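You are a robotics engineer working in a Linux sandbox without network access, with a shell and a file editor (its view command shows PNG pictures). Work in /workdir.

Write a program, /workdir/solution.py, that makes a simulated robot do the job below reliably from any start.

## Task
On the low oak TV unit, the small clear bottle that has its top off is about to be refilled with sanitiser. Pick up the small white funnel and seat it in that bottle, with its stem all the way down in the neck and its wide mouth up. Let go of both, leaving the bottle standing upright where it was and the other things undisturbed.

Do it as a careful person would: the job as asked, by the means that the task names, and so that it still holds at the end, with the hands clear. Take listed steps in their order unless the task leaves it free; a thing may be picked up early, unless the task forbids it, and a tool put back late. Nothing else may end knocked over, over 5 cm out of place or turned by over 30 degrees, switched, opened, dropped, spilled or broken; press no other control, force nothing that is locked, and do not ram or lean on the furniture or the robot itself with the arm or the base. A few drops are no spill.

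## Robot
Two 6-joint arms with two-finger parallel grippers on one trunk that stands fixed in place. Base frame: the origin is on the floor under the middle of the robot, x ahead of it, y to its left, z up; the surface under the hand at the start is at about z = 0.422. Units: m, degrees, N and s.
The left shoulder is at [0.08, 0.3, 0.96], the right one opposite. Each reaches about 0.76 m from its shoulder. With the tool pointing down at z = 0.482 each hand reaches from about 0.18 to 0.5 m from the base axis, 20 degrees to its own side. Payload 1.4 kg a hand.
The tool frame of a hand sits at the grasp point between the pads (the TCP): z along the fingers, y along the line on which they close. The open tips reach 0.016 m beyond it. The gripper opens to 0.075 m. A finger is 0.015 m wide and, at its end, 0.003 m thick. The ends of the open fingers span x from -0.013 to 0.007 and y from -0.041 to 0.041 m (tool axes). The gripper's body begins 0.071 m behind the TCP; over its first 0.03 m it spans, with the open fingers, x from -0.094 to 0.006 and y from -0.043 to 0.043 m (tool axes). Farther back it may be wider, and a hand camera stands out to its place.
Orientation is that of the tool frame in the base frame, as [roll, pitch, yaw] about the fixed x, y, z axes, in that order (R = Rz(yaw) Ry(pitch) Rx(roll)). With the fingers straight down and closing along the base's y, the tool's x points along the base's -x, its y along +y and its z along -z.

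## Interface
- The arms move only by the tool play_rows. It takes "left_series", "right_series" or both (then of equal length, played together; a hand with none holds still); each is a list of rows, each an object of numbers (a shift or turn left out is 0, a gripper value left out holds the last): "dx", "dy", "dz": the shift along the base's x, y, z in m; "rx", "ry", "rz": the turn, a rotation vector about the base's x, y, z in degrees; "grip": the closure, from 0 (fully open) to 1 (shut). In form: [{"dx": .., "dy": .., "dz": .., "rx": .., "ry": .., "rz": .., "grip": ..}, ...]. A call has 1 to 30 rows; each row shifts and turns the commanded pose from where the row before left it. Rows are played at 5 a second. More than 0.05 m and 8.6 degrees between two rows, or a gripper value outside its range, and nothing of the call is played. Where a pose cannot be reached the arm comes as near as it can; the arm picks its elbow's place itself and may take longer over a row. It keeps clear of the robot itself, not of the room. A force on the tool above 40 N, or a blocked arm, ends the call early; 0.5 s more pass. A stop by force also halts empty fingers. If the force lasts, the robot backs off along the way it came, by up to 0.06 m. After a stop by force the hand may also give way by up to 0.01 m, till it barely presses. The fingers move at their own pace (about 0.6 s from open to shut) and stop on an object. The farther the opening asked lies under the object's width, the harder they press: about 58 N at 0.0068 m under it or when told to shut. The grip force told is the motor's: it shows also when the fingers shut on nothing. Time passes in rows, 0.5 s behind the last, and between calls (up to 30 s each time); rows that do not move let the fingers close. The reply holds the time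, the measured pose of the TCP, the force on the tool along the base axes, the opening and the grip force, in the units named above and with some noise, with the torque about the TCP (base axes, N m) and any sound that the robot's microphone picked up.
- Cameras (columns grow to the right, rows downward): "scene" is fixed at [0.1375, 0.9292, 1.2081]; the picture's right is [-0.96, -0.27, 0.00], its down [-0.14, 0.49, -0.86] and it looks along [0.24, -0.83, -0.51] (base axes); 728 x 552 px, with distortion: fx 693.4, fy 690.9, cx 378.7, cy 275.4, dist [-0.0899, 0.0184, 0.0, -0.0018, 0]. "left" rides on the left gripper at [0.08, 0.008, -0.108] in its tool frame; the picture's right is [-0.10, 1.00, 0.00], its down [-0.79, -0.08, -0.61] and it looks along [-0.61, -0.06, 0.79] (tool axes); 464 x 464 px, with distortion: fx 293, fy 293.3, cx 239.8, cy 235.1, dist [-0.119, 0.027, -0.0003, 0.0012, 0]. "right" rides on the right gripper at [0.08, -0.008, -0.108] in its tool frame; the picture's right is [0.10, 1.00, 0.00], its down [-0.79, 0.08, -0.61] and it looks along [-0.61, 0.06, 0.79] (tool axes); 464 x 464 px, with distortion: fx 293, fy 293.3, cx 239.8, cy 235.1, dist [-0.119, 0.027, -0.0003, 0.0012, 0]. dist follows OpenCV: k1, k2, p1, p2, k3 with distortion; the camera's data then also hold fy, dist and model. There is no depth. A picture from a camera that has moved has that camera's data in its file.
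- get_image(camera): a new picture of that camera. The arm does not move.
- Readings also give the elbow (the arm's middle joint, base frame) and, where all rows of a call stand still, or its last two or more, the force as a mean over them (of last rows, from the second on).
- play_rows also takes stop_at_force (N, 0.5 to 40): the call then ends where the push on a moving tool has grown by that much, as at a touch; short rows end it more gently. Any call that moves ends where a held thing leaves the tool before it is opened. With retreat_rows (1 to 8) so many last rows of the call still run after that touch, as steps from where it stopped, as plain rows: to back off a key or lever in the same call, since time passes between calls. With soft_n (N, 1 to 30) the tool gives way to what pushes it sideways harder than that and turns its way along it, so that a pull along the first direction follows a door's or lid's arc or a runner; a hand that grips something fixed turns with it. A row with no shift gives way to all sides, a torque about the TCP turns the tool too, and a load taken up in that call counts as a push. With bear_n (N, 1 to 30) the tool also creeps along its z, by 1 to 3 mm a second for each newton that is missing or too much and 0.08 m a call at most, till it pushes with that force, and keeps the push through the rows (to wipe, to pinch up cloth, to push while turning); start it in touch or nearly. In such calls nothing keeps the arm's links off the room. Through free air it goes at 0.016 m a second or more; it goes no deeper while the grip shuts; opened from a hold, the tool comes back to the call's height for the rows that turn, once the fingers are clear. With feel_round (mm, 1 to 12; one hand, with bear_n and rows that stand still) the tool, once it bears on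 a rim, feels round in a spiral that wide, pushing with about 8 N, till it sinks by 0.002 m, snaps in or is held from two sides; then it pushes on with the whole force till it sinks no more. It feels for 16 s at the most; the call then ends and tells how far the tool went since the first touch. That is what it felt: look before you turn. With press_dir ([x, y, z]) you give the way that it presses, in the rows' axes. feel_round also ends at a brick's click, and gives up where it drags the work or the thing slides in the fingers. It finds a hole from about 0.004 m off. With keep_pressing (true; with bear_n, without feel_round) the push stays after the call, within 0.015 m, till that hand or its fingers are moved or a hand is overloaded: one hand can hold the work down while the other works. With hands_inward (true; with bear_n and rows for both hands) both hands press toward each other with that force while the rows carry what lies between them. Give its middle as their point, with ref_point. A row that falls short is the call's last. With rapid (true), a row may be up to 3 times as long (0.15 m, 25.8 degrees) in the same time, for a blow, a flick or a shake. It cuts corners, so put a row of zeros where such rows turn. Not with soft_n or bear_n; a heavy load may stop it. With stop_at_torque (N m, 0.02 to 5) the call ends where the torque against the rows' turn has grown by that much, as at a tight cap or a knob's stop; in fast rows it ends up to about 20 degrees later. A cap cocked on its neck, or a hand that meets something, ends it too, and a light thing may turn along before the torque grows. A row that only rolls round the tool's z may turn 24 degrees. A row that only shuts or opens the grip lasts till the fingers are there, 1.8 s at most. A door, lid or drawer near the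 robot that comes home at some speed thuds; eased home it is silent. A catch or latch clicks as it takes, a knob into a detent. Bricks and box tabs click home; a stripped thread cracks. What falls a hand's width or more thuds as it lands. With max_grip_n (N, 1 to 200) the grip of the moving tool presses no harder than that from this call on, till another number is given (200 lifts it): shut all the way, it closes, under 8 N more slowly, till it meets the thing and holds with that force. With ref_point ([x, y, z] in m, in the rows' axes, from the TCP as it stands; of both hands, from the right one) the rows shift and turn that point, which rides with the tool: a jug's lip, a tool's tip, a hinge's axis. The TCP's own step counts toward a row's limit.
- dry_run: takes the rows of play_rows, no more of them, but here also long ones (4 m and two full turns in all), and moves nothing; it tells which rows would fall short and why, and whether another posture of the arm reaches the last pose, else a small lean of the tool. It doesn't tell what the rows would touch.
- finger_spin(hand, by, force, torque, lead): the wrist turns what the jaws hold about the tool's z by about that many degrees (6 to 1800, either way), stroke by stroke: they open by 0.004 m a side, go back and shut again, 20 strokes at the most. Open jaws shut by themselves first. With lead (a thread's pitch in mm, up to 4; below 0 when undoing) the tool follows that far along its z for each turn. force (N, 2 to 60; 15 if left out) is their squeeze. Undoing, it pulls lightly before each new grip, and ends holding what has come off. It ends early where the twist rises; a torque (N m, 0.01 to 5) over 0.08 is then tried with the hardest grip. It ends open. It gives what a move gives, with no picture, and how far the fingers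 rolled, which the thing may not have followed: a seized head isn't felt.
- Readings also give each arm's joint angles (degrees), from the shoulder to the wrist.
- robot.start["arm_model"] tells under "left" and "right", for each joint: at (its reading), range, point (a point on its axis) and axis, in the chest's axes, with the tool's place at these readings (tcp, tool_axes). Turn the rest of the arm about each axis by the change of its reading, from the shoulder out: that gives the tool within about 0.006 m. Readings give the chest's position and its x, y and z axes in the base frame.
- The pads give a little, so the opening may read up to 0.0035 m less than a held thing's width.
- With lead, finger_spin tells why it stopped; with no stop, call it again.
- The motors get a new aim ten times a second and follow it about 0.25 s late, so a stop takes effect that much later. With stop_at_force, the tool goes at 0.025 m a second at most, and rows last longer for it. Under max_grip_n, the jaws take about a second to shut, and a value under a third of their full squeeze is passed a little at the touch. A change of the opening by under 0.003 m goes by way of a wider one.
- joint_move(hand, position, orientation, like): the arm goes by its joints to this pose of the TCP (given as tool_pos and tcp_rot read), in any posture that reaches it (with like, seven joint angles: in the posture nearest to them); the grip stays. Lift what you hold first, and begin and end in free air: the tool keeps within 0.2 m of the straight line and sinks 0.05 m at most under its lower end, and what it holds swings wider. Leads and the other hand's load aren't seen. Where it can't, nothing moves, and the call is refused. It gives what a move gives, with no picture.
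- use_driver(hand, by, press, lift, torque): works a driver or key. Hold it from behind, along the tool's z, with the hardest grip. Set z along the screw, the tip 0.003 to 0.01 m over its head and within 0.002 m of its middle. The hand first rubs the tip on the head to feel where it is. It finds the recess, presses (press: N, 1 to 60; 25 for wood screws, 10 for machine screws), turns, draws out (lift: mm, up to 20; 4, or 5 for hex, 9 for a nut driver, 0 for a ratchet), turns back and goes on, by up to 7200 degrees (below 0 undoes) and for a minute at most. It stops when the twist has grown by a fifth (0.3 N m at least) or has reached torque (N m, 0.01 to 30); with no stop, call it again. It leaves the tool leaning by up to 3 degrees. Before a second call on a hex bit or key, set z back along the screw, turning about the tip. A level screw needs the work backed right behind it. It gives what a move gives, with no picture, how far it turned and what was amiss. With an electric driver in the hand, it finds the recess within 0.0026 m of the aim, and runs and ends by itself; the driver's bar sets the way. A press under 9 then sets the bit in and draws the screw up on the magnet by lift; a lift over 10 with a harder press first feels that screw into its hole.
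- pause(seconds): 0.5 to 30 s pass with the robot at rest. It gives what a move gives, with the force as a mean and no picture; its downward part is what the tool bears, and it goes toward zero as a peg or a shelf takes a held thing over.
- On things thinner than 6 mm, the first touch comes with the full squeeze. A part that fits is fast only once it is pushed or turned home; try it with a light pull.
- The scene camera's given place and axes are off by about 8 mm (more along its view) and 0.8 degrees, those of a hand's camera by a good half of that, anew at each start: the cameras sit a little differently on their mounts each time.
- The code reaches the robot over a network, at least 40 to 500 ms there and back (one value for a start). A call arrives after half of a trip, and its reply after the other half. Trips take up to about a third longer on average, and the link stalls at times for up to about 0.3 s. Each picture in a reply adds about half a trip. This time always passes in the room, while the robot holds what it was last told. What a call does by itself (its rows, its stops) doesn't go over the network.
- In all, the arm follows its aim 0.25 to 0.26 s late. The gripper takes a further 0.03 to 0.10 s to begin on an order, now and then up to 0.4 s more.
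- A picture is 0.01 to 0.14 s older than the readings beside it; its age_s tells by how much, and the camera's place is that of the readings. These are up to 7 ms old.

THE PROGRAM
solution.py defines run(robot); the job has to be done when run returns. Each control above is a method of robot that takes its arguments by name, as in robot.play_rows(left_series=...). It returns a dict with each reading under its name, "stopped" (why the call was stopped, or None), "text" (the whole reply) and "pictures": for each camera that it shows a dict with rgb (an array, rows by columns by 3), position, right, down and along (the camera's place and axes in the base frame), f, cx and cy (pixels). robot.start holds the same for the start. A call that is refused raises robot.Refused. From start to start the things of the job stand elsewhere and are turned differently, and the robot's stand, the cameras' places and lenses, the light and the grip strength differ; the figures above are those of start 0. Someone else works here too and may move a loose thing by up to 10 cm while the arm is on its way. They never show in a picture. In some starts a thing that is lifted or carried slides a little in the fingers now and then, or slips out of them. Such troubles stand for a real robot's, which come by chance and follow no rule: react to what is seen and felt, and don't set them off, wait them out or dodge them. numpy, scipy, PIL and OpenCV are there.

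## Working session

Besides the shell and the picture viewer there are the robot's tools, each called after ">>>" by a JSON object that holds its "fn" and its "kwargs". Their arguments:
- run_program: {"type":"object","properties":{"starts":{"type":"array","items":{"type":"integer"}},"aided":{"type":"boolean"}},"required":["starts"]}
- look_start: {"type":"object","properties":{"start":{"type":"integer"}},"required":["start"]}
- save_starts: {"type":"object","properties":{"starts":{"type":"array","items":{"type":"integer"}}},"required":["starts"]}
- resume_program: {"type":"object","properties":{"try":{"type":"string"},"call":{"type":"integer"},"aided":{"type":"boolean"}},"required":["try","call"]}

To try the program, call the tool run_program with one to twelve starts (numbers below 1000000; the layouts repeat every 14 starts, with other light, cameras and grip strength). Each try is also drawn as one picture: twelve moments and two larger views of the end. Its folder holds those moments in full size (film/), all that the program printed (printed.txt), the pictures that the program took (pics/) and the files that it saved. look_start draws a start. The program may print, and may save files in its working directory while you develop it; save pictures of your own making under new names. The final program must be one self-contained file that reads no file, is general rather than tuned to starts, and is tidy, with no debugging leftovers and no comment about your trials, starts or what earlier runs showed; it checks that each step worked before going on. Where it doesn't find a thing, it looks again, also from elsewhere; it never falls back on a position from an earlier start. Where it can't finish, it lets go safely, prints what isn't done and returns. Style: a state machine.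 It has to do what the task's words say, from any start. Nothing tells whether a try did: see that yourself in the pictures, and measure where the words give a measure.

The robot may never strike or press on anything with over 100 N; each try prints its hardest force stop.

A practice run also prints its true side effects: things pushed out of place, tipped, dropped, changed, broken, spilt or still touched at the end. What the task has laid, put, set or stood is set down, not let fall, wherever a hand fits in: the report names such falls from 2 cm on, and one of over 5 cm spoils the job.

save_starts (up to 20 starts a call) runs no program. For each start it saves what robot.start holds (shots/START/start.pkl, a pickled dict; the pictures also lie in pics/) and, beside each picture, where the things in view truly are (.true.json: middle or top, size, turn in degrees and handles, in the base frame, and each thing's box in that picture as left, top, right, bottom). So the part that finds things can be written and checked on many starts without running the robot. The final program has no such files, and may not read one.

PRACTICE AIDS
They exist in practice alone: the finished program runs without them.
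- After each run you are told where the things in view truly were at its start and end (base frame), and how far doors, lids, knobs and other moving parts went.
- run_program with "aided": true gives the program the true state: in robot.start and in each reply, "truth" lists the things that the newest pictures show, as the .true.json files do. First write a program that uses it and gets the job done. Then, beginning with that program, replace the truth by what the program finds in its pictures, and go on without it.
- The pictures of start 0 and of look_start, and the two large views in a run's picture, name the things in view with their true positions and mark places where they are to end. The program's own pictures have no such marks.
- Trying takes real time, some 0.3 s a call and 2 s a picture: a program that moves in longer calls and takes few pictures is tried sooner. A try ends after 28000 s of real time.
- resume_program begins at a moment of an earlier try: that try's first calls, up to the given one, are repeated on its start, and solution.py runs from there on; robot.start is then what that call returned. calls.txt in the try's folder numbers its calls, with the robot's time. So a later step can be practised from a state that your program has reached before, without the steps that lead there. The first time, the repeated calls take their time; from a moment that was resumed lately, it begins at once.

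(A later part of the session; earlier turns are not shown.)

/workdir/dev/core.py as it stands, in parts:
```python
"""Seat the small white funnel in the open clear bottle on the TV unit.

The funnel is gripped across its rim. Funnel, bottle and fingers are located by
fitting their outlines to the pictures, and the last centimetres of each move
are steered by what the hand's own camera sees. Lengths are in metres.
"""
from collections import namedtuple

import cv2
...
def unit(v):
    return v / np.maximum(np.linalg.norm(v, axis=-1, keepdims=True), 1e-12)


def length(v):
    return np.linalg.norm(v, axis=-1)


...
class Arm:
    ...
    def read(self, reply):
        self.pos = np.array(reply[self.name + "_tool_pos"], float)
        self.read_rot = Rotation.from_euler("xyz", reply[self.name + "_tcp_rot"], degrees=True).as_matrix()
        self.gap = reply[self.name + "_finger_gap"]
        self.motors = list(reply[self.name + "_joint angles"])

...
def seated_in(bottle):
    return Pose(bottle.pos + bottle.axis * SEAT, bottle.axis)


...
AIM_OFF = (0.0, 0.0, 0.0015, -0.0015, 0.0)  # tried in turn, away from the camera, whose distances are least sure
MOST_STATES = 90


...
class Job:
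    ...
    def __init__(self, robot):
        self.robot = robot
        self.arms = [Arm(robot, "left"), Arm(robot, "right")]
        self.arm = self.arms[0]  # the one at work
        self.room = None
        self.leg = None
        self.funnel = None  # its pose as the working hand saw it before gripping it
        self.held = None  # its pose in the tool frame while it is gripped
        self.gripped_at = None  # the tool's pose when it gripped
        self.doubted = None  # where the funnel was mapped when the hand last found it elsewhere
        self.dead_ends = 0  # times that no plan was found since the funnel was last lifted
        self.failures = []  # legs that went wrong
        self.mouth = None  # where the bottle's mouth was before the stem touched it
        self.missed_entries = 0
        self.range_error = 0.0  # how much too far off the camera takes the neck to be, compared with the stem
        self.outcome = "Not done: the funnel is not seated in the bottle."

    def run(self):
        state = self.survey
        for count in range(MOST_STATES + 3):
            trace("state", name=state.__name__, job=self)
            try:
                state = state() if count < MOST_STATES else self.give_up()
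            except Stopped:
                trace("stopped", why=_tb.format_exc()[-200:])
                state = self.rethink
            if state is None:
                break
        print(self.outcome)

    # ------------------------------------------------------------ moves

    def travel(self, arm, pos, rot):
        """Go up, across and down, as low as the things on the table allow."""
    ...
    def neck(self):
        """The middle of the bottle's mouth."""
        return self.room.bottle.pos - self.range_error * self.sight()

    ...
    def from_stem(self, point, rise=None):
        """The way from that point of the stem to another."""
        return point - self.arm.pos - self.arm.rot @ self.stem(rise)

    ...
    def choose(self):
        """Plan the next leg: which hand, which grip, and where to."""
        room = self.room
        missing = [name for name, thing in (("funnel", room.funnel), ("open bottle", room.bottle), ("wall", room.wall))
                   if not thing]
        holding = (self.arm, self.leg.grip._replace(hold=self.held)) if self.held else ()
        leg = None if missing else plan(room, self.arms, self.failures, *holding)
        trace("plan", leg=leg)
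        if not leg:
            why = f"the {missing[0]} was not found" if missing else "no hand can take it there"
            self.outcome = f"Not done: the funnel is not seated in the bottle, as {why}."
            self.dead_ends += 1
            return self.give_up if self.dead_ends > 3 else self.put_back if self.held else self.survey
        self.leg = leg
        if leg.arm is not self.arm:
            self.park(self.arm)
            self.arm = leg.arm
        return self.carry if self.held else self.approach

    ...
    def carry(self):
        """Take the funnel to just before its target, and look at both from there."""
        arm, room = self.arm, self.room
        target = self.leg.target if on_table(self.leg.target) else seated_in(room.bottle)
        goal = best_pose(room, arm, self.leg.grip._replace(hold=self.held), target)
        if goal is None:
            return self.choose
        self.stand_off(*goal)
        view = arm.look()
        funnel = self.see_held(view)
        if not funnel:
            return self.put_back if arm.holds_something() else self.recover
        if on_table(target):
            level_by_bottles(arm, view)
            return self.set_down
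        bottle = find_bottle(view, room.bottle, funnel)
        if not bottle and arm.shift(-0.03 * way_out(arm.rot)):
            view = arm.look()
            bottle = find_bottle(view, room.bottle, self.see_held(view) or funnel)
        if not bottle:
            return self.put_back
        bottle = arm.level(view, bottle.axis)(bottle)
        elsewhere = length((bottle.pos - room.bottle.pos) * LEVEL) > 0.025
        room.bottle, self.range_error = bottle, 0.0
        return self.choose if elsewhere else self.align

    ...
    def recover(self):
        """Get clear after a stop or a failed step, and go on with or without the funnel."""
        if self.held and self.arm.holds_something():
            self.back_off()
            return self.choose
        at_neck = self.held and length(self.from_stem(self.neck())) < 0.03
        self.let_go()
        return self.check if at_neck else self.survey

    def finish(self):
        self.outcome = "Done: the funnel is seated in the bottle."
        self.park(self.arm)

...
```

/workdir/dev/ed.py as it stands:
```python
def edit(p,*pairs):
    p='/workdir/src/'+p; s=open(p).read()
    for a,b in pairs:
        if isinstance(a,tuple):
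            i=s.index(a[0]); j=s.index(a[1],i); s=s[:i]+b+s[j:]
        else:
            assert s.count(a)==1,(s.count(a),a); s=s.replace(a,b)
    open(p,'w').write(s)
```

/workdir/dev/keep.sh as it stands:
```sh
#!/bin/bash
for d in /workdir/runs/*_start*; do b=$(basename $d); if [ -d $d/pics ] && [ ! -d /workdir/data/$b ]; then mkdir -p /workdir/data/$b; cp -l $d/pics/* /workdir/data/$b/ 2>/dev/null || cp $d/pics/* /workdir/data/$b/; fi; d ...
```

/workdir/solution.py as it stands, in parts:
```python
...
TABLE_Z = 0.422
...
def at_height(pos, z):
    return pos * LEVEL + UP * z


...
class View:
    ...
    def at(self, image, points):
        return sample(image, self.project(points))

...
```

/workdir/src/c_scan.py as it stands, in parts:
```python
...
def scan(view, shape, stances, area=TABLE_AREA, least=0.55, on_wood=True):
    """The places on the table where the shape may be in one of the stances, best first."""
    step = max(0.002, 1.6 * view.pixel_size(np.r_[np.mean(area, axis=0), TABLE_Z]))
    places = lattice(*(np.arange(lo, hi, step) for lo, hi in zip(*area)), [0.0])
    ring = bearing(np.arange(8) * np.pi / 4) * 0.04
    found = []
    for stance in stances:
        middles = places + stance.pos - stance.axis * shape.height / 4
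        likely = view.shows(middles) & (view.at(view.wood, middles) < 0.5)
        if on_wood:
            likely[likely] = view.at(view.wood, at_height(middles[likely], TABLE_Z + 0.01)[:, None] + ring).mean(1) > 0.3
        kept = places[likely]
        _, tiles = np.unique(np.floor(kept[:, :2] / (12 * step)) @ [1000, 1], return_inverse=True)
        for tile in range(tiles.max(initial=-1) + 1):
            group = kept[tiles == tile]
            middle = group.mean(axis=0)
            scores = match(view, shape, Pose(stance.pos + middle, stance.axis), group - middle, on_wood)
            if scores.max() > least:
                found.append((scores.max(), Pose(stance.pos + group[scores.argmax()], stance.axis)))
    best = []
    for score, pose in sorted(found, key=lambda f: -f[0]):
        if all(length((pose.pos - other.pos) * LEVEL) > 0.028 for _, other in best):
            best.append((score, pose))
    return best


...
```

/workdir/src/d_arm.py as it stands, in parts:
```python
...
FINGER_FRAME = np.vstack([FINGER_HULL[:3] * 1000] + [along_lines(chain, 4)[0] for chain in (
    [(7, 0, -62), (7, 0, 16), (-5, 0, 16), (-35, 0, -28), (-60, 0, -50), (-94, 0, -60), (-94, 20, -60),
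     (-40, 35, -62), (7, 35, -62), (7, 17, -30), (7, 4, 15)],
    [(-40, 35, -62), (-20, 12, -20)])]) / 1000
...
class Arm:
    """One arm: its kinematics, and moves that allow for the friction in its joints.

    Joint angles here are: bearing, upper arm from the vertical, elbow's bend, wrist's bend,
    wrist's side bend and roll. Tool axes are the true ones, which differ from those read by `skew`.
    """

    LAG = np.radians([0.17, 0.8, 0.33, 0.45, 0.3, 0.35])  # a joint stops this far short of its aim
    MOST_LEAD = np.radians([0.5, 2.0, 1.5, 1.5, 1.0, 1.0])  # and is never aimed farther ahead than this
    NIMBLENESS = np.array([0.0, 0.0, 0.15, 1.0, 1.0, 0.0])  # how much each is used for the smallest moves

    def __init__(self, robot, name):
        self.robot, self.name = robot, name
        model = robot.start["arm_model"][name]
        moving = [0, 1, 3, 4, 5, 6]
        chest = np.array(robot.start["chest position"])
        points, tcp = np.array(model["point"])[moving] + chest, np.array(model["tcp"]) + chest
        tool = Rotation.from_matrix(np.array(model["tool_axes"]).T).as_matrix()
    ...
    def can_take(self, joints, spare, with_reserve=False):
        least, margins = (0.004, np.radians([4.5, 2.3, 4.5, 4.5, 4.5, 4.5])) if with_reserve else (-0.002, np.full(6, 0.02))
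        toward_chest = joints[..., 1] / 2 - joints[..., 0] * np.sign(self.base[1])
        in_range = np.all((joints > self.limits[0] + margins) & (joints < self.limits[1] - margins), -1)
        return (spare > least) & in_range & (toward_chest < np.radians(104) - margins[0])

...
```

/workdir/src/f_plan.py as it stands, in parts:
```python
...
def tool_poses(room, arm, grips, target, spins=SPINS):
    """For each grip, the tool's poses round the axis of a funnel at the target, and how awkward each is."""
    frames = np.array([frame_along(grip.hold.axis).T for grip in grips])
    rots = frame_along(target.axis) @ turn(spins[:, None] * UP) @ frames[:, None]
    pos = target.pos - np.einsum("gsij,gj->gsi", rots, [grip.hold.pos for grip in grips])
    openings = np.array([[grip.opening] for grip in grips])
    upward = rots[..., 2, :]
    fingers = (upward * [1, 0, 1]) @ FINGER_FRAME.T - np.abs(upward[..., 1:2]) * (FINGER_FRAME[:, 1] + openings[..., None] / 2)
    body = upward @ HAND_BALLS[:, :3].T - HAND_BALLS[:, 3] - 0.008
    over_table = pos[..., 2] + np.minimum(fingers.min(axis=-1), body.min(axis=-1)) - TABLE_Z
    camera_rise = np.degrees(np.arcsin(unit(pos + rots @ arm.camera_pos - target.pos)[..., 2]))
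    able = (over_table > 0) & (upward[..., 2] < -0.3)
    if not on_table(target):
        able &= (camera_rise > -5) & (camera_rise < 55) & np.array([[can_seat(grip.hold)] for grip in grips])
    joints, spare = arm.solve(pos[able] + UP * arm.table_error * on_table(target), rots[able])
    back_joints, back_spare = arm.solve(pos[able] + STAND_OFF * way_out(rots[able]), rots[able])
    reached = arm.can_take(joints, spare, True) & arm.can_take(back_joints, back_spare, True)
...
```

```bash
cd /workdir/dev; python3 - <<'E'
from ed import edit
edit('a_head.py',
 (('"""Seat the small','from collections'), '''"""Seat the small white funnel in the open clear bottle on the TV unit.

The table is surveyed from both hands and the fixed camera. A planner picks a hand and a grip (across
the rim, on the wall or on the stem), with stops on the table where no grip serves both ends. Funnel,
bottle and fingers are located by fitting their outlines to the pictures, and the last centimetres of
each move are steered by the hand's own camera. `Job` is the state machine. Lengths are in metres.
"""
'''))
edit('g_job.py',
 ("MOST_STATES = 90\n", "RANGE_BIAS = -0.0005  # the clear bottle looks this much farther than it is, compared with the white funnel\nMOST_STATES = 120\n"),
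 ("""        self.outcome = "Not done: the funnel is not seated in the bottle."
""", """        self.obstacle = None  # why the last plan failed
        self.done = False
"""),
 ("""                state = self.rethink
            if state is None:
                break
        print(self.outcome)
""", """                state = self.rethink
            if state is None or self.done:
                break
        if self.done:
            print("Done: the funnel is seated in the bottle.")
        else:
            print(f"Not done: the funnel is not seated in the bottle, as {self.obstacle or 'too many steps failed'}.")
"""),
 ("""            why = f"the {missing[0]} was not found" if missing else "no hand can take it there"
            self.outcome = f"Not done: the funnel is not seated in the bottle, as {why}."
""", """            self.obstacle = f"the {missing[0]} was not found" if missing else "no hand can take it there"
"""),
 ("""        self.leg = leg
        if leg.arm is not self.arm:""", """        self.leg, self.obstacle = leg, None
        if leg.arm is not self.arm:"""),
 ("room.bottle, self.range_error = bottle, 0.0", "room.bottle, self.range_error = bottle, RANGE_BIAS"),
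 ("""        at_neck = self.held and length(self.from_stem(self.neck())) < 0.03
""", """        bottle = self.room and self.room.bottle
        at_neck = bottle and length(self.arm.pos - seated_in(bottle).pos) < 0.05
"""),
 ("""        self.outcome = "Done: the funnel is seated in the bottle."
""", """        self.done = True
"""))
E
cat > build.py <<'E'
import glob,sys,re
src=''.join(open(f).read() for f in sorted(glob.glob('/workdir/src/*.py')))
open('/workdir/dev/core.py','w').write(src)
if sys.argv[1:]==['final']:
    open('/workdir/solution.py','w').write(re.sub(r'^ *trace\(.*\n','',src,flags=re.M))
elif len(sys.argv)>1:
    open('/workdir/solution.py','w').write(src+''.join('\n\n'+open(f).read() for f in sys.argv[1:]))
E
cat > lint.py <<'E'
import ast,re,builtins
s=open('/workdir/solution.py').read(); t=ast.parse(s)
print('lines',s.count('\n'),'trace' in s,'truth' in s,'open(' in s)
for i,l in enumerate(s.split('\n'),1):
    if len(l)>120: print('long',i,len(l),l.strip()[:60])
names=[n.name for n in ast.walk(t) if isinstance(n,(ast.FunctionDef,ast.ClassDef))]+[n.id for n in ast.walk(t) if isinstance(n,ast.Name) and isinstance(n.ctx,ast.Store)]+[n.attr for n in ast.walk(t) if isinstance(n,ast.Attribute) and isinstance(n.ctx,ast.Store)]
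used={n.id for n in ast.walk(t) if isinstance(n,ast.Name) and isinstance(n.ctx,ast.Load)}|{n.attr for n in ast.walk(t) if isinstance(n,ast.Attribute) and isinstance(n.ctx,ast.Load)}
print('unused',sorted(set(names)-used))
for f in ast.walk(t):
    if isinstance(f,ast.FunctionDef):
        st={n.id for n in ast.walk(f) if isinstance(n,ast.Name) and isinstance(n.ctx,ast.Store)}|{a.arg for a in f.args.args}
        ld={n.id for n in ast.walk(f) if isinstance(n,ast.Name) and isinstance(n.ctx,ast.Load)}
        if st-ld-{'_','self'}: print('unused in',f.name,st-ld-{'_','self'})
args={a.arg for n in ast.walk(t) if isinstance(n,ast.arguments) for a in n.args+([n.vararg] if n.vararg else [])+([n.kwarg] if n.kwarg else [])}
imp={a.asname or a.name for n in ast.walk(t) if isinstance(n,(ast.Import,ast.ImportFrom)) for a in n.names}|{n.name for n in ast.walk(t) if isinstance(n,ast.ExceptHandler)}
print('undefined',{n.id for n in ast.walk(t) if isinstance(n,ast.Name)}-set(names)-args-imp-set(dir(builtins)))
E
python3 build.py final; python3 lint.py
```

```text
lines 1464 False False False
long 337 121 likely[likely] = view.at(view.wood, at_height(middles[likely
long 525 124 least, margins = (0.004, np.radians([4.5, 2.3, 4.5, 4.5, 4.5
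long 873 127 fingers = (upward * [1, 0, 1]) @ FINGER_FRAME.T - np.abs(upw
unused ['_', '__init__']
undefined set()
```

```bash
cd /workdir/dev; python3 - <<'E'
from ed import edit
edit('g_job.py',
 ("RANGE_BIAS = -0.0005  # the clear bottle looks this much farther than it is, compared with the white funnel",
  "RANGE_BIAS = -0.0005  # beside the white funnel, the clear bottle looks a little nearer than it is"))
edit('c_scan.py',
 ("""            likely[likely] = view.at(view.wood, at_height(middles[likely], TABLE_Z + 0.01)[:, None] + ring).mean(1) > 0.3
""","""            around = at_height(middles[likely], TABLE_Z + 0.01)[:, None] + ring
            likely[likely] = view.at(view.wood, around).mean(axis=1) > 0.3
"""))
edit('d_arm.py',
 ("""        least, margins = (0.004, np.radians([4.5, 2.3, 4.5, 4.5, 4.5, 4.5])) if with_reserve else (-0.002, np.full(6, 0.02))
""","""        least, margins = (0.004, self.RESERVE) if with_reserve else (-0.002, np.full(6, 0.02))
"""),
 ("    NIMBLENESS = ", "    RESERVE = np.radians([4.5, 2.3, 4.5, 4.5, 4.5, 4.5])  # plans keep this far from each joint's limits\n    NIMBLENESS = "))
edit('f_plan.py',
 ("""    fingers = (upward * [1, 0, 1]) @ FINGER_FRAME.T - np.abs(upward[..., 1:2]) * (FINGER_FRAME[:, 1] + openings[..., None] / 2)
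""","""    half_widths = FINGER_FRAME[:, 1] + openings[..., None] / 2
    fingers = (upward * [1, 0, 1]) @ FINGER_FRAME.T - np.abs(upward[..., 1:2]) * half_widths
"""))
E
python3 build.py final; python3 lint.py; cp ../solution.py old/final_v1.py; python3 -c "
import ast;ast.parse(open('/workdir/solution.py').read())"
```

```text
lines 1467 False False False
unused ['_', '__init__']
undefined set()
```

>>> {"fn": "run_program", "kwargs": {"starts": [100,101,102,103,104,105,106,107,108,109,110,111]}}

```text
start 100: the program ran to its end; ended at 265 s after 110 calls; force stops 0; side effects: none; picture: runs/028_start100/film.png
truly, at the start (base frame, m): small funnel middle [0.53, 0.112, 0.445], turned 147.0 degrees; small white-topped spray bottle middle [0.621, -0.085, 0.467], turned 98.0 degrees; large black pump head middle [0.409, -0.158, 0.654], slid to -0.0 (shut 0.0, open 0.014); large black pump top middle [0.405, -0.163, 0.531], turned 165.0 degrees; large black-topped pump bottle middle [0.405, -0.163, 0.52], turned 165.0 degrees; small pink pump middle [0.565, -0.005, 0.533], slid to -0.0 (shut 0.0, open 0.006); pink pump top middle [0.561, -0.001, 0.474], turned -41.0 degrees; pink spray button middle [0.623, 0.057, 0.533], slid to -0.0 (shut 0.0, open 0.005); small pink-topped lotion bottle middle [0.561, -0.001, 0.467], turned -41.0 degrees; clear spray cover middle [0.623, 0.057, 0.529], turned -35.0 degrees; pink spray top middle [0.623, 0.057, 0.475], turned -35.0 degrees; small pink-topped spray bottle middle [0.623, 0.057, 0.467], turned -35.0 degrees
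truly, at the end (base frame, m): small funnel middle [0.621, -0.085, 0.515], turned 111.0 degrees; small white-topped spray bottle middle [0.621, -0.085, 0.467], turned 98.0 degrees; large black pump head middle [0.409, -0.158, 0.654], slid to -0.0 (shut 0.0, open 0.014); large black pump top middle [0.405, -0.163, 0.531], turned 165.0 degrees; large black-topped pump bottle middle [0.405, -0.163, 0.52], turned 165.0 degrees
truly, parts that move: large black pump head slides from 0 (shut) to 14 (open) mm: -0 at the start, -0 to -0 on the way, -0 at the end; small pink pump slides from 0 (shut) to 6 (open) mm: -0 at the start, -0 to -0 on the way, -0 at the end; pink spray button slides from 0 (shut) to 5 (open) mm: -0 at the start, -0 to -0 on the way, -0 at the end; white spray button slides from 0 (shut) to 5 (open) mm: -0 at the start, -0 to -0 on the way, -0 at the end
Done: the funnel is seated in the bottle.

start 101: the program ran to its end; ended at 602 s after 247 calls; force stops 0; side effects: funnel tipped; picture: runs/028_start101/film.png
truly, at the start (base frame, m): small funnel middle [0.511, -0.025, 0.445], turned -47.0 degrees; small white-topped spray bottle middle [0.435, 0.063, 0.467], turned -90.0 degrees; large black pump head middle [0.409, -0.158, 0.654], slid to -0.0 (shut 0.0, open 0.014); large black pump top middle [0.405, -0.163, 0.531], turned 165.0 degrees; large black-topped pump bottle middle [0.405, -0.163, 0.52], turned 165.0 degrees; small pink pump middle [0.565, -0.005, 0.533], slid to -0.0 (shut 0.0, open 0.006); pink spray button middle [0.623, 0.057, 0.533], slid to -0.0 (shut 0.0, open 0.005); pink pump top middle [0.561, -0.001, 0.474], turned -41.0 degrees; clear spray cover middle [0.623, 0.057, 0.529],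 turned -35.0 degrees; pink spray top middle [0.623, 0.057, 0.475], turned -35.0 degrees; small pink-topped lotion bottle middle [0.561, -0.001, 0.467], turned -41.0 degrees; small pink-topped spray bottle middle [0.623, 0.057, 0.467], turned -35.0 degrees
truly, at the end (base frame, m): small funnel middle [0.43, -0.013, 0.435], turned -71.0 degrees; small white-topped spray bottle middle [0.435, 0.063, 0.467], turned -90.0 degrees; large black pump head middle [0.409, -0.158, 0.654], slid to -0.0 (shut 0.0, open 0.014); large black pump top middle [0.405, -0.163, 0.531], turned 165.0 degrees; large black-topped pump bottle middle [0.405, -0.163, 0.52], turned 165.0 degrees
truly, parts that move: large black pump head slides from 0 (shut) to 14 (open) mm: -0 at the start, -0 to -0 on the way, -0 at the end; small pink pump slides from 0 (shut) to 6 (open) mm: -0 at the start, -0 to -0 on the way, -0 at the end; pink spray button slides from 0 (shut) to 5 (open) mm: -0 at the start, -0 to -0 on the way, -0 at the end; white spray button slides from 0 (shut) to 5 (open) mm: -0 at the start, -0 to -0 on the way, -0 at the end
Not done: the funnel is not seated in the bottle, as too many steps failed.

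start 102: the program ran to its end; ended at 437 s after 168 calls; force stops 0; side effects: none; picture: runs/028_start102/film.png
truly, at the start (base frame, m): small funnel middle [0.589, 0.19, 0.445], turned -132.0 degrees; small white-topped spray bottle middle [0.453, -0.035, 0.467], turned -133.0 degrees; large black pump head middle [0.409, -0.158, 0.654], slid to -0.0 (shut 0.0, open 0.014); large black pump top middle [0.405, -0.163, 0.531], turned 165.0 degrees; large black-topped pump bottle middle [0.405, -0.163, 0.52], turned 165.0 degrees; small pink pump middle [0.565, -0.005, 0.533], slid to -0.0 (shut 0.0, open 0.006); pink pump top middle [0.561, -0.001, 0.474], turned -41.0 degrees; pink spray button middle [0.623, 0.057, 0.533], slid to -0.0 (shut 0.0, open 0.005); small pink-topped lotion bottle middle [0.561, -0.001, 0.467], turned -41.0 degrees; clear spray cover middle [0.623, 0.057, 0.529], turned -35.0 degrees; pink spray top middle [0.623, 0.057, 0.475], turned -35.0 degrees; small pink-topped spray bottle middle [0.623, 0.057, 0.467], turned -35.0 degrees
truly, at the end (base frame, m): small funnel middle [0.453, -0.035, 0.515], turned -148.0 degrees; small white-topped spray bottle middle [0.453, -0.035, 0.467], turned -133.0 degrees; large black pump head middle [0.409, -0.158, 0.654], slid to -0.0 (shut 0.0, open 0.014); large black pump top middle [0.405, -0.163, 0.531], turned 165.0 degrees; large black-topped pump bottle middle [0.405, -0.163, 0.52], turned 165.0 degrees
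truly, parts that move: large black pump head slides from 0 (shut) to 14 (open) mm: -0 at the start, -0 to -0 on the way, -0 at the end; small pink pump slides from 0 (shut) to 6 (open) mm: -0 at the start, -0 to -0 on the way, -0 at the end; pink spray button slides from 0 (shut) to 5 (open) mm: -0 at the start, -0 to -0 on the way, -0 at the end; white spray button slides from 0 (shut) to 5 (open) mm: -0 at the start, -0 to -0 on the way, -0 at the end
Done: the funnel is seated in the bottle.

start 103: the program ran to its end; ended at 147 s after 63 calls; force stops 0; side effects: none; picture: runs/028_start103/film.png
truly, at the start (base frame, m): small funnel middle [0.444, 0.035, 0.445], turned 91.0 degrees; small white-topped spray bottle middle [0.541, -0.094, 0.467], turned 49.0 degrees; large black pump head middle [0.373, -0.193, 0.654], slid to -0.0 (shut 0.0, open 0.014); large black pump top middle [0.37, -0.199, 0.531], turned 165.0 degrees; large black-topped pump bottle middle [0.37, -0.199, 0.52], turned 165.0 degrees; small pink pump middle [0.529, -0.04, 0.533], slid to -0.0 (shut 0.0, open 0.006); pink pump top middle [0.525, -0.037, 0.474], turned -41.0 degrees; pink spray button middle [0.587, 0.022, 0.533], slid to -0.0 (shut 0.0, open 0.005); clear spray cover middle [0.587, 0.022, 0.529], turned -35.0 degrees; small pink-topped lotion bottle middle [0.525, -0.037, 0.467], turned -41.0 degrees; pink spray top middle [0.587, 0.022, 0.475], turned -35.0 degrees; small pink-topped spray bottle middle [0.587, 0.022, 0.467], turned -35.0 degrees
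truly, at the end (base frame, m): small funnel middle [0.543, -0.094, 0.515], turned 161.0 degrees; small white-topped spray bottle middle [0.543, -0.094, 0.467], turned 49.0 degrees; large black pump head middle [0.373, -0.193, 0.654], slid to -0.0 (shut 0.0, open 0.014); large black pump top middle [0.37, -0.199, 0.531], turned 165.0 degrees; large black-topped pump bottle middle [0.37, -0.199, 0.52], turned 165.0 degrees; small pink pump middle [0.529, -0.04, 0.533], slid to -0.0 (shut 0.0, open 0.006)
truly, parts that move: large black pump head slides from 0 (shut) to 14 (open) mm: -0 at the start, -0 to -0 on the way, -0 at the end; small pink pump slides from 0 (shut) to 6 (open) mm: -0 at the start, -0 to -0 on the way, -0 at the end; pink spray button slides from 0 (shut) to 5 (open) mm: -0 at the start, -0 to -0 on the way, -0 at the end; white spray button slides from 0 (shut) to 5 (open) mm: -0 at the start, -0 to -0 on the way, -0 at the end
Done: the funnel is seated in the bottle.

start 104: the program ran to its end; ended at 232 s after 70 calls; force stops 0; side effects: none; picture: runs/028_start104/film.png
truly, at the start (base frame, m): small funnel middle [0.473, 0.064, 0.445], turned 59.0 degrees; small white-topped spray bottle middle [0.414, -0.107, 0.467], turned -81.0 degrees; large black pump head middle [0.373, -0.193, 0.654], slid to -0.0 (shut 0.0, open 0.014); large black pump top middle [0.37, -0.199, 0.531], turned 165.0 degrees; large black-topped pump bottle middle [0.37, -0.199, 0.52], turned 165.0 degrees; small pink pump middle [0.529, -0.04, 0.533], slid to -0.0 (shut 0.0, open 0.006); pink pump top middle [0.525, -0.037, 0.474], turned -41.0 degrees; small pink-topped lotion bottle middle [0.525, -0.037, 0.467], turned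 -41.0 degrees; small pink-topped spray bottle middle [0.587, 0.022, 0.467], turned -35.0 degrees; white spray button middle [0.69, 0.056, 0.432], slid to -0.0 (shut 0.0, open 0.005); clear spray cover middle [0.693, 0.054, 0.432], turned -135.0 degrees
truly, at the end (base frame, m): small funnel middle [0.413, -0.107, 0.515], turned -11.0 degrees; small white-topped spray bottle middle [0.414, -0.107, 0.467], turned -81.0 degrees; large black pump head middle [0.373, -0.193, 0.654], slid to -0.0 (shut 0.0, open 0.014); large black pump top middle [0.37, -0.199, 0.531], turned 165.0 degrees; large black-topped pump bottle middle [0.37, -0.199, 0.52], turned 165.0 degrees; small pink pump middle [0.529, -0.04, 0.533], slid to -0.0 (shut 0.0, open 0.006)
truly, parts that move: large black pump head slides from 0 (shut) to 14 (open) mm: -0 at the start, -0 to -0 on the way, -0 at the end; small pink pump slides from 0 (shut) to 6 (open) mm: -0 at the start, -0 to -0 on the way, -0 at the end; white spray button slides from 0 (shut) to 5 (open) mm: -0 at the start, -0 to -0 on the way, -0 at the end; pink spray button slides from 0 (shut) to 5 (open) mm: -0 at the start, -0 to -0 on the way, -0 at the end
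Done: the funnel is seated in the bottle.

start 105: the program ran to its end; ended at 126 s after 59 calls; force stops 0; side effects: none; picture: runs/028_start105/film.png
truly, at the start (base frame, m): small funnel middle [0.602, 0.188, 0.445], turned -130.0 degrees; small white-topped spray bottle middle [0.499, 0.015, 0.467], turned -10.0 degrees; large black pump head middle [0.409, -0.158, 0.654], slid to -0.0 (shut 0.0, open 0.014); large black pump top middle [0.405, -0.163, 0.531], turned 165.0 degrees; large black-topped pump bottle middle [0.405, -0.163, 0.52], turned 165.0 degrees; small pink pump middle [0.565, -0.005, 0.533], slid to -0.0 (shut 0.0, open 0.006); pink pump top middle [0.561, -0.001, 0.474], turned -41.0 degrees; pink spray button middle [0.623, 0.057, 0.533], slid to -0.0 (shut 0.0, open 0.005); small pink-topped lotion bottle middle [0.561, -0.001, 0.467], turned -41.0 degrees; clear spray cover middle [0.623, 0.057, 0.529], turned -35.0 degrees; pink spray top middle [0.623, 0.057, 0.475], turned -35.0 degrees
truly, at the end (base frame, m): small funnel middle [0.498, 0.015, 0.515], turned -139.0 degrees; small white-topped spray bottle middle [0.498, 0.015, 0.467], turned -10.0 degrees; large black pump head middle [0.409, -0.158, 0.654], slid to -0.0 (shut 0.0, open 0.014); large black pump top middle [0.405, -0.163, 0.531], turned 165.0 degrees; large black-topped pump bottle middle [0.405, -0.163, 0.52], turned 165.0 degrees
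truly, parts that move: large black pump head slides from 0 (shut) to 14 (open) mm: -0 at the start, -0 to -0 on the way, -0 at the end; small pink pump slides from 0 (shut) to 6 (open) mm: -0 at the start, -0 to -0 on the way, -0 at the end; pink spray button slides from 0 (shut) to 5 (open) mm: -0 at the start, -0 to -0 on the way, -0 at the end; white spray button slides from 0 (shut) to 5 (open) mm: -0 at the start, -0 to -0 on the way, -0 at the end
Done: the funnel is seated in the bottle.

start 106: the program ran to its end; ended at 211 s after 95 calls; force stops 0; side effects: none; picture: runs/028_start106/film.png
truly, at the start (base frame, m): small funnel middle [0.423, -0.023, 0.445], turned -144.0 degrees; small white-topped spray bottle middle [0.557, -0.091, 0.467], turned -59.0 degrees; large black pump head middle [0.373, -0.193, 0.654], slid to -0.0 (shut 0.0, open 0.014); large black pump top middle [0.37, -0.199, 0.531], turned 165.0 degrees; large black-topped pump bottle middle [0.37, -0.199, 0.52], turned 165.0 degrees; small pink pump middle [0.529, -0.04, 0.533], slid to -0.0 (shut 0.0, open 0.006); pink spray button middle [0.587, 0.022, 0.533], slid to -0.0 (shut 0.0, open 0.005); clear spray cover middle [0.587, 0.022, 0.529], turned -35.0 degrees; pink pump top middle [0.525, -0.037, 0.474], turned -41.0 degrees; pink spray top middle [0.587, 0.022, 0.475], turned -35.0 degrees; small pink-topped lotion bottle middle [0.525, -0.037, 0.467], turned -41.0 degrees; small pink-topped spray bottle middle [0.587, 0.022, 0.467], turned -35.0 degrees; white spray button middle [0.69, 0.057, 0.432], slid to -0.0 (shut 0.0, open 0.005); clear spray cover middle [0.693, 0.054, 0.432], turned -135.0 degrees
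truly, at the end (base frame, m): small funnel middle [0.557, -0.091, 0.515], turned -81.0 degrees; small white-topped spray bottle middle [0.557, -0.091, 0.467], turned -58.0 degrees; large black pump head middle [0.373, -0.193, 0.654], slid to -0.0 (shut 0.0, open 0.014); large black pump top middle [0.37, -0.199, 0.531], turned 165.0 degrees; large black-topped pump bottle middle [0.37, -0.199, 0.52], turned 165.0 degrees
truly, parts that move: large black pump head slides from 0 (shut) to 14 (open) mm: -0 at the start, -0 to -0 on the way, -0 at the end; small pink pump slides from 0 (shut) to 6 (open) mm: -0 at the start, -0 to -0 on the way, -0 at the end; pink spray button slides from 0 (shut) to 5 (open) mm: -0 at the start, -0 to -0 on the way, -0 at the end; white spray button slides from 0 (shut) to 5 (open) mm: -0 at the start, -0 to -0 on the way, -0 at the end
Done: the funnel is seated in the bottle.

start 107: the program ran to its end; ended at 346 s after 92 calls; force stops 0; side effects: funnel tipped; picture: runs/028_start107/film.png
truly, at the start (base frame, m): small funnel middle [0.56, 0.16, 0.445], turned -67.0 degrees; small white-topped spray bottle middle [0.477, 0.087, 0.467], turned 123.0 degrees; large black pump head middle [0.444, -0.123, 0.654], slid to -0.0 (shut 0.0, open 0.014); large black pump top middle [0.441, -0.128, 0.531], turned 165.0 degrees; large black-topped pump bottle middle [0.441, -0.128, 0.52], turned 165.0 degrees; small pink pump middle [0.6, 0.031, 0.533], slid to -0.0 (shut 0.0, open 0.006); pink pump top middle [0.596, 0.034, 0.474], turned -41.0 degrees; small pink-topped lotion bottle middle [0.596, 0.034, 0.467], turned -41.0 degrees; pink spray button middle [0.658, 0.092, 0.533], slid to -0.0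 (shut 0.0, open 0.005); clear spray cover middle [0.658, 0.092, 0.529], turned -35.0 degrees; pink spray top middle [0.658, 0.092, 0.475], turned -35.0 degrees; small pink-topped spray bottle middle [0.658, 0.092, 0.467], turned -35.0 degrees
truly, at the end (base frame, m): small funnel middle [0.646, 0.205, 0.435], turned -51.0 degrees; small white-topped spray bottle middle [0.477, 0.087, 0.467], turned 123.0 degrees; large black pump head middle [0.444, -0.123, 0.654], slid to -0.0 (shut 0.0, open 0.014); large black pump top middle [0.441, -0.128, 0.531], turned 165.0 degrees; large black-topped pump bottle middle [0.441, -0.128, 0.52], turned 165.0 degrees
truly, parts that move: large black pump head slides from 0 (shut) to 14 (open) mm: -0 at the start, -0 to -0 on the way, -0 at the end; small pink pump slides from 0 (shut) to 6 (open) mm: -0 at the start, -0 to -0 on the way, -0 at the end; pink spray button slides from 0 (shut) to 5 (open) mm: -0 at the start, -0 to -0 on the way, -0 at the end; white spray button slides from 0 (shut) to 5 (open) mm: -0 at the start, -0 to -0 on the way, -0 at the end
Not done: the funnel is not seated in the bottle, as no hand can take it there.

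start 108: the program ran to its end; ended at 360 s after 90 calls; force stops 0; side effects: funnel tipped; picture: runs/028_start108/film.png
truly, at the start (base frame, m): small funnel middle [0.545, 0.07, 0.445], turned 173.0 degrees; small white-topped spray bottle middle [0.452, -0.163, 0.467], turned 140.0 degrees; large black pump head middle [0.409, -0.229, 0.654], slid to -0.0 (shut 0.0, open 0.014); large black pump top middle [0.405, -0.234, 0.531], turned 165.0 degrees; large black-topped pump bottle middle [0.405, -0.234, 0.52], turned 165.0 degrees; small pink pump middle [0.565, -0.075, 0.533], slid to -0.0 (shut 0.0, open 0.006); pink pump top middle [0.561, -0.072, 0.474], turned -41.0 degrees; small pink-topped lotion bottle middle [0.561, -0.072, 0.467], turned -41.0 degrees; pink spray button middle [0.623, -0.014, 0.533], slid to -0.0 (shut 0.0, open 0.005); clear spray cover middle [0.623, -0.014, 0.529], turned -35.0 degrees; pink spray top middle [0.623, -0.014, 0.475], turned -35.0 degrees; small pink-topped spray bottle middle [0.623, -0.014, 0.467], turned -35.0 degrees
truly, at the end (base frame, m): small funnel middle [0.632, 0.097, 0.435], turned -134.0 degrees; small white-topped spray bottle middle [0.452, -0.163, 0.467], turned 140.0 degrees; large black pump head middle [0.409, -0.229, 0.654], slid to -0.0 (shut 0.0, open 0.014); large black pump top middle [0.405, -0.234, 0.531], turned 165.0 degrees; large black-topped pump bottle middle [0.405, -0.234, 0.52], turned 165.0 degrees; small pink pump middle [0.565, -0.075, 0.533], slid to -0.0 (shut 0.0, open 0.006)
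truly, parts that move: large black pump head slides from 0 (shut) to 14 (open) mm: -0 at the start, -0 to -0 on the way, -0 at the end; small pink pump slides from 0 (shut) to 6 (open) mm: -0 at the start, -0 to -0 on the way, -0 at the end; pink spray button slides from 0 (shut) to 5 (open) mm: -0 at the start, -0 to -0 on the way, -0 at the end; white spray button slides from 0 (shut) to 5 (open) mm: -0 at the start, -0 to -0 on the way, -0 at the end
Not done: the funnel is not seated in the bottle, as no hand can take it there.

start 109: the program ran to its end; ended at 261 s after 75 calls; force stops 0; side effects: none; picture: runs/028_start109/film.png
truly, at the start (base frame, m): small funnel middle [0.426, 0.028, 0.445], turned -70.0 degrees; small white-topped spray bottle middle [0.626, -0.129, 0.467], turned -176.0 degrees; large black pump head middle [0.409, -0.158, 0.654], slid to -0.0 (shut 0.0, open 0.014); large black pump top middle [0.405, -0.163, 0.531], turned 165.0 degrees; small pink pump middle [0.565, -0.005, 0.533], slid to -0.0 (shut 0.0, open 0.006); large black-topped pump bottle middle [0.405, -0.163, 0.52], turned 165.0 degrees; pink spray button middle [0.623, 0.057, 0.533], slid to -0.0 (shut 0.0, open 0.005); clear spray cover middle [0.623, 0.057, 0.529], turned -35.0 degrees; pink pump top middle [0.561, -0.001, 0.474], turned -41.0 degrees; pink spray top middle [0.623, 0.057, 0.475], turned -35.0 degrees; small pink-topped lotion bottle middle [0.561, -0.001, 0.467], turned -41.0 degrees; small pink-topped spray bottle middle [0.623, 0.057, 0.467], turned -35.0 degrees
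truly, at the end (base frame, m): small funnel middle [0.626, -0.129, 0.515], turned -112.0 degrees; small white-topped spray bottle middle [0.626, -0.129, 0.467], turned -176.0 degrees; large black pump head middle [0.409, -0.158, 0.654], slid to -0.0 (shut 0.0, open 0.014); large black pump top middle [0.405, -0.163, 0.531], turned 165.0 degrees; large black-topped pump bottle middle [0.405, -0.163, 0.52], turned 165.0 degrees
truly, parts that move: large black pump head slides from 0 (shut) to 14 (open) mm: -0 at the start, -0 to -0 on the way, -0 at the end; small pink pump slides from 0 (shut) to 6 (open) mm: -0 at the start, -0 to -0 on the way, -0 at the end; pink spray button slides from 0 (shut) to 5 (open) mm: -0 at the start, -0 to -0 on the way, -0 at the end; white spray button slides from 0 (shut) to 5 (open) mm: -0 at the start, -0 to -0 on the way, -0 at the end
Done: the funnel is seated in the bottle.

start 110: the program ran to its end; ended at 117 s after 61 calls; force stops 0; side effects: none; picture: runs/028_start110/film.png
truly, at the start (base frame, m): small funnel middle [0.412, 0.025, 0.445], turned 106.0 degrees; small white-topped spray bottle middle [0.33, -0.032, 0.467], turned -47.0 degrees; large black pump head middle [0.373, -0.193, 0.654], slid to -0.0 (shut 0.0, open 0.014); large black pump top middle [0.37, -0.199, 0.531], turned 165.0 degrees; large black-topped pump bottle middle [0.37, -0.199, 0.52], turned 165.0 degrees; small pink pump middle [0.529, -0.04, 0.533], slid to -0.0 (shut 0.0, open 0.006); pink pump top middle [0.525, -0.037, 0.474], turned -41.0 degrees; small pink-topped lotion bottle middle [0.525, -0.037, 0.467], turned -41.0 degrees; pink spray button middle [0.587, 0.022, 0.533], slid to -0.0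 (shut 0.0, open 0.005); clear spray cover middle [0.587, 0.022, 0.529], turned -35.0 degrees; pink spray top middle [0.587, 0.022, 0.475], turned -35.0 degrees; small pink-topped spray bottle middle [0.587, 0.022, 0.467], turned -35.0 degrees
truly, at the end (base frame, m): small funnel middle [0.33, -0.032, 0.515], turned 147.0 degrees; small white-topped spray bottle middle [0.33, -0.032, 0.467], turned -47.0 degrees; large black pump head middle [0.373, -0.193, 0.654], slid to -0.0 (shut 0.0, open 0.014); large black pump top middle [0.37, -0.199, 0.531], turned 165.0 degrees; large black-topped pump bottle middle [0.37, -0.199, 0.52], turned 165.0 degrees; small pink pump middle [0.529, -0.04, 0.533], slid to -0.0 (shut 0.0, open 0.006)
truly, parts that move: large black pump head slides from 0 (shut) to 14 (open) mm: -0 at the start, -0 to -0 on the way, -0 at the end; small pink pump slides from 0 (shut) to 6 (open) mm: -0 at the start, -0 to -0 on the way, -0 at the end; pink spray button slides from 0 (shut) to 5 (open) mm: -0 at the start, -0 to -0 on the way, -0 at the end; white spray button slides from 0 (shut) to 5 (open) mm: -0 at the start, -0 to -0 on the way, -0 at the end
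Done: the funnel is seated in the bottle.

start 111: the program ran to its end; ended at 266 s after 105 calls; force stops 0; side effects: none; picture: runs/028_start111/film.png
truly, at the start (base frame, m): small funnel middle [0.504, 0.022, 0.445], turned 142.0 degrees; small white-topped spray bottle middle [0.639, -0.097, 0.467], turned -24.0 degrees; large black pump head middle [0.444, -0.193, 0.654], slid to -0.0 (shut 0.0, open 0.014); large black pump top middle [0.441, -0.199, 0.531], turned 165.0 degrees; large black-topped pump bottle middle [0.441, -0.199, 0.52], turned 165.0 degrees; small pink pump middle [0.6, -0.04, 0.533], slid to -0.0 (shut 0.0, open 0.006); pink spray button middle [0.658, 0.022, 0.533], slid to -0.0 (shut 0.0, open 0.005); clear spray cover middle [0.658, 0.022, 0.529], turned -35.0 degrees; pink pump top middle [0.596, -0.037, 0.474], turned -41.0 degrees; pink spray top middle [0.658, 0.022, 0.475], turned -35.0 degrees; small pink-topped lotion bottle middle [0.596, -0.037, 0.467], turned -41.0 degrees
truly, at the end (base frame, m): small funnel middle [0.639, -0.097, 0.515], turned 116.0 degrees; small white-topped spray bottle middle [0.639, -0.097, 0.467], turned -24.0 degrees; large black pump head middle [0.444, -0.193, 0.654], slid to -0.0 (shut 0.0, open 0.014); large black pump top middle [0.441, -0.199, 0.531], turned 165.0 degrees; large black-topped pump bottle middle [0.441, -0.199, 0.52], turned 165.0 degrees
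truly, parts that move: large black pump head slides from 0 (shut) to 14 (open) mm: -0 at the start, -0 to -0 on the way, -0 at the end; small pink pump slides from 0 (shut) to 6 (open) mm: -0 at the start, -0 to -0 on the way, -0 at the end; pink spray button slides from 0 (shut) to 5 (open) mm: -0 at the start, -0 to -0 on the way, -0 at the end; white spray button slides from 0 (shut) to 5 (open) mm: -0 at the start, -0 to -0 on the way, -0 at the end
Done: the funnel is seated in the bottle.
```

```bash
cd /workdir; cat dev/sum.sh; ls runs/028_start101; ls runs/028_start101/pics | wc -l; cut -c1-110 runs/028_start101/calls.txt | awk 'NR<=8 || (NR>=20 && NR<=110 && /image|joint_move|grip/)' | head -60
```

```text
#!/bin/bash
# one line of states per try
bash /workdir/dev/keep.sh
for d in /workdir/runs/$1_start*; do echo -n "$(basename $d): "; grep -E "^==|^  plan|Error|stopped|cpu" $d/trace.txt | sed -E "s/^== ([a-z_]+) call ([0-9]+).*/\1/; s/^  plan \('(.)[a-z]*', '(.)', '[^']*', '[^']*', (-?[0-9]+), '\[[^ ]* [^ ]* (...).*/(\1\2\3>\4)/; s/^  plan None/(none)/" | tr '\n' ' '; grep "^==" $d/trace.txt | tail -1 | grep -o "t=[0-9]*"; done
calls.txt
film
film.png
pics
printed.txt
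solution.py
94
1 0.8 s joint_move
2 3.6 s play_rows
3 3.6 s get_image
4 4.9 s joint_move
5 7.7 s play_rows
6 7.7 s get_image
7 11.4 s play_rows
8 11.4 s get_image
20 64.3 s get_image
22 66.9 s get_image
28 79.7 s get_image
30 81.2 s get_image
32 84.6 s get_image
35 91.4 s get_image
37 95.2 s get_image
39 130.6 s get_image
43 146.8 s get_image
45 149.4 s get_image
47 151.7 s get_image
49 154.0 s get_image
56 164.2 s get_image
59 191.1 s get_image
70 225.3 s get_image
72 226.7 s get_image
74 230.0 s get_image
77 236.6 s get_image
79 240.2 s get_image
81 275.6 s get_image
85 288.6 s get_image
87 291.1 s get_image
89 293.4 s get_image
91 295.5 s get_image
98 305.6 s get_image
101 326.3 s get_image
```

View /workdir/runs/028_start101/film.png

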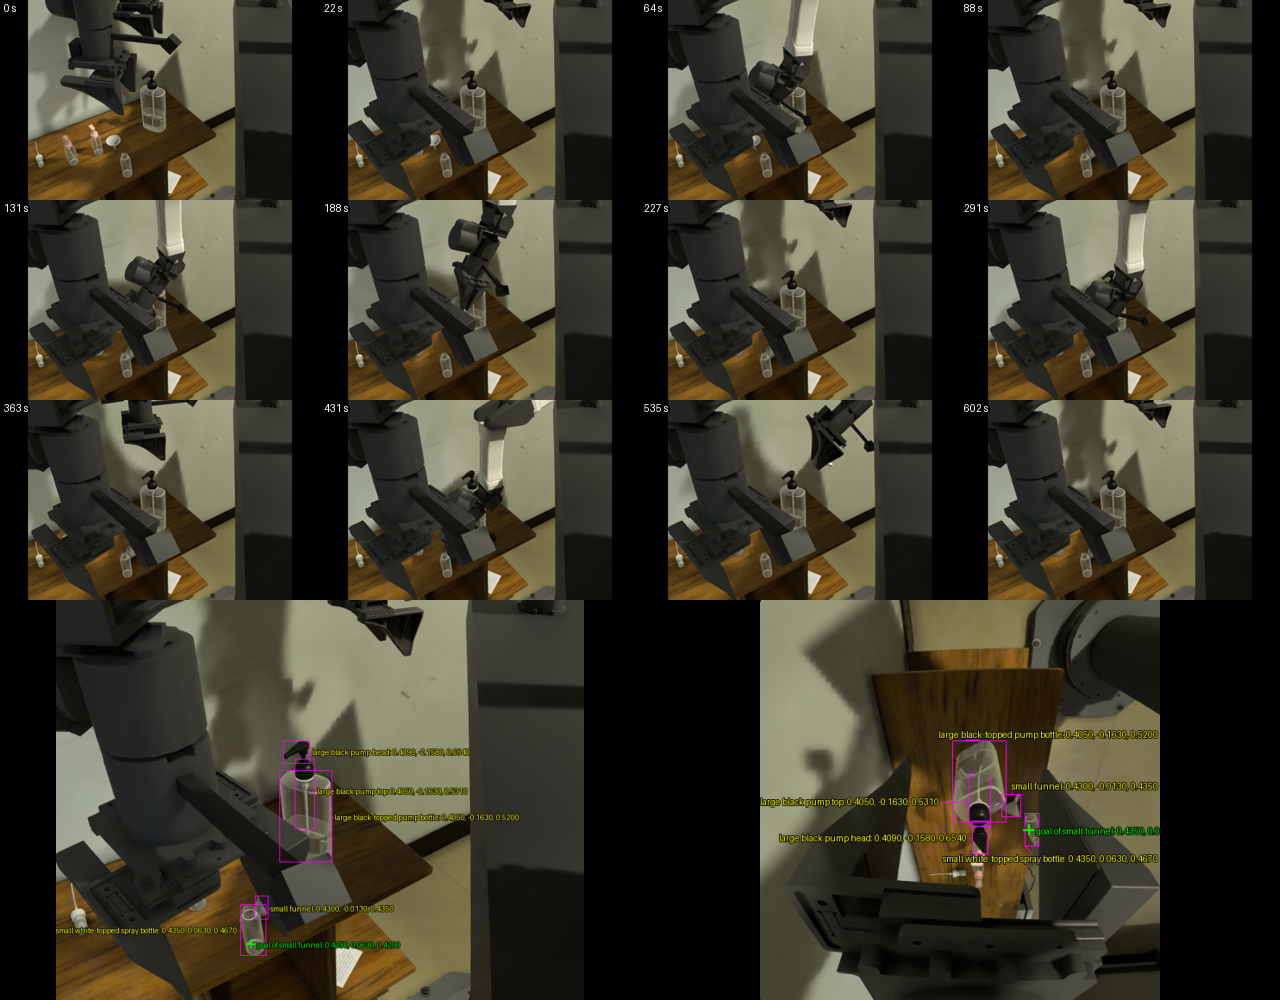

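```bash
cd /workdir; bash dev/keep.sh; ls runs/028_start101/pics | grep png | tr '\n' ' '; python3 - <<'E'
import cv2,glob,numpy as np
fs=sorted(glob.glob('/workdir/runs/028_start101/pics/*.png'))
print(len(fs))
sel=fs[10:34]
ims=[]
for f in sel:
    im=cv2.resize(cv2.imread(f),(300,300)); im=np.clip(im*1.4,0,255).astype(np.uint8); cv2.putText(im,f.split('/')[-1][:-4],(3,14),0,.5,(0,255,255),1); ims.append(im)
while len(ims)%6: ims.append(ims[0]*0)
cv2.imwrite('/tmp/m.png',np.vstack([np.hstack(ims[i:i+6]) for i in range(0,len(ims),6)]))
E
```

```text
000_left.png 000_right.png 000_scene.png 003_left.png 007_right.png 009_left.png 013_right.png 016_scene.png 021_right.png 026_right.png 028_right.png 036_right.png 038_left.png 040_right.png 044_left.png 047_scene.png 050_right.png 055_right.png 058_right.png 060_right.png 062_right.png 070_right.png 074_right.png 087_right.png 090_left.png 092_right.png 095_left.png 098_scene.png 101_right.png 105_right.png 108_right.png 110_right.png 112_right.png 119_right.png 123_right.png 135_right.png 137_left.png 140_right.png 143_left.png 145_scene.png 148_right.png 152_right.png 154_right.png 156_right.png 158_right.png 161_right.png 169_right.png 47
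```

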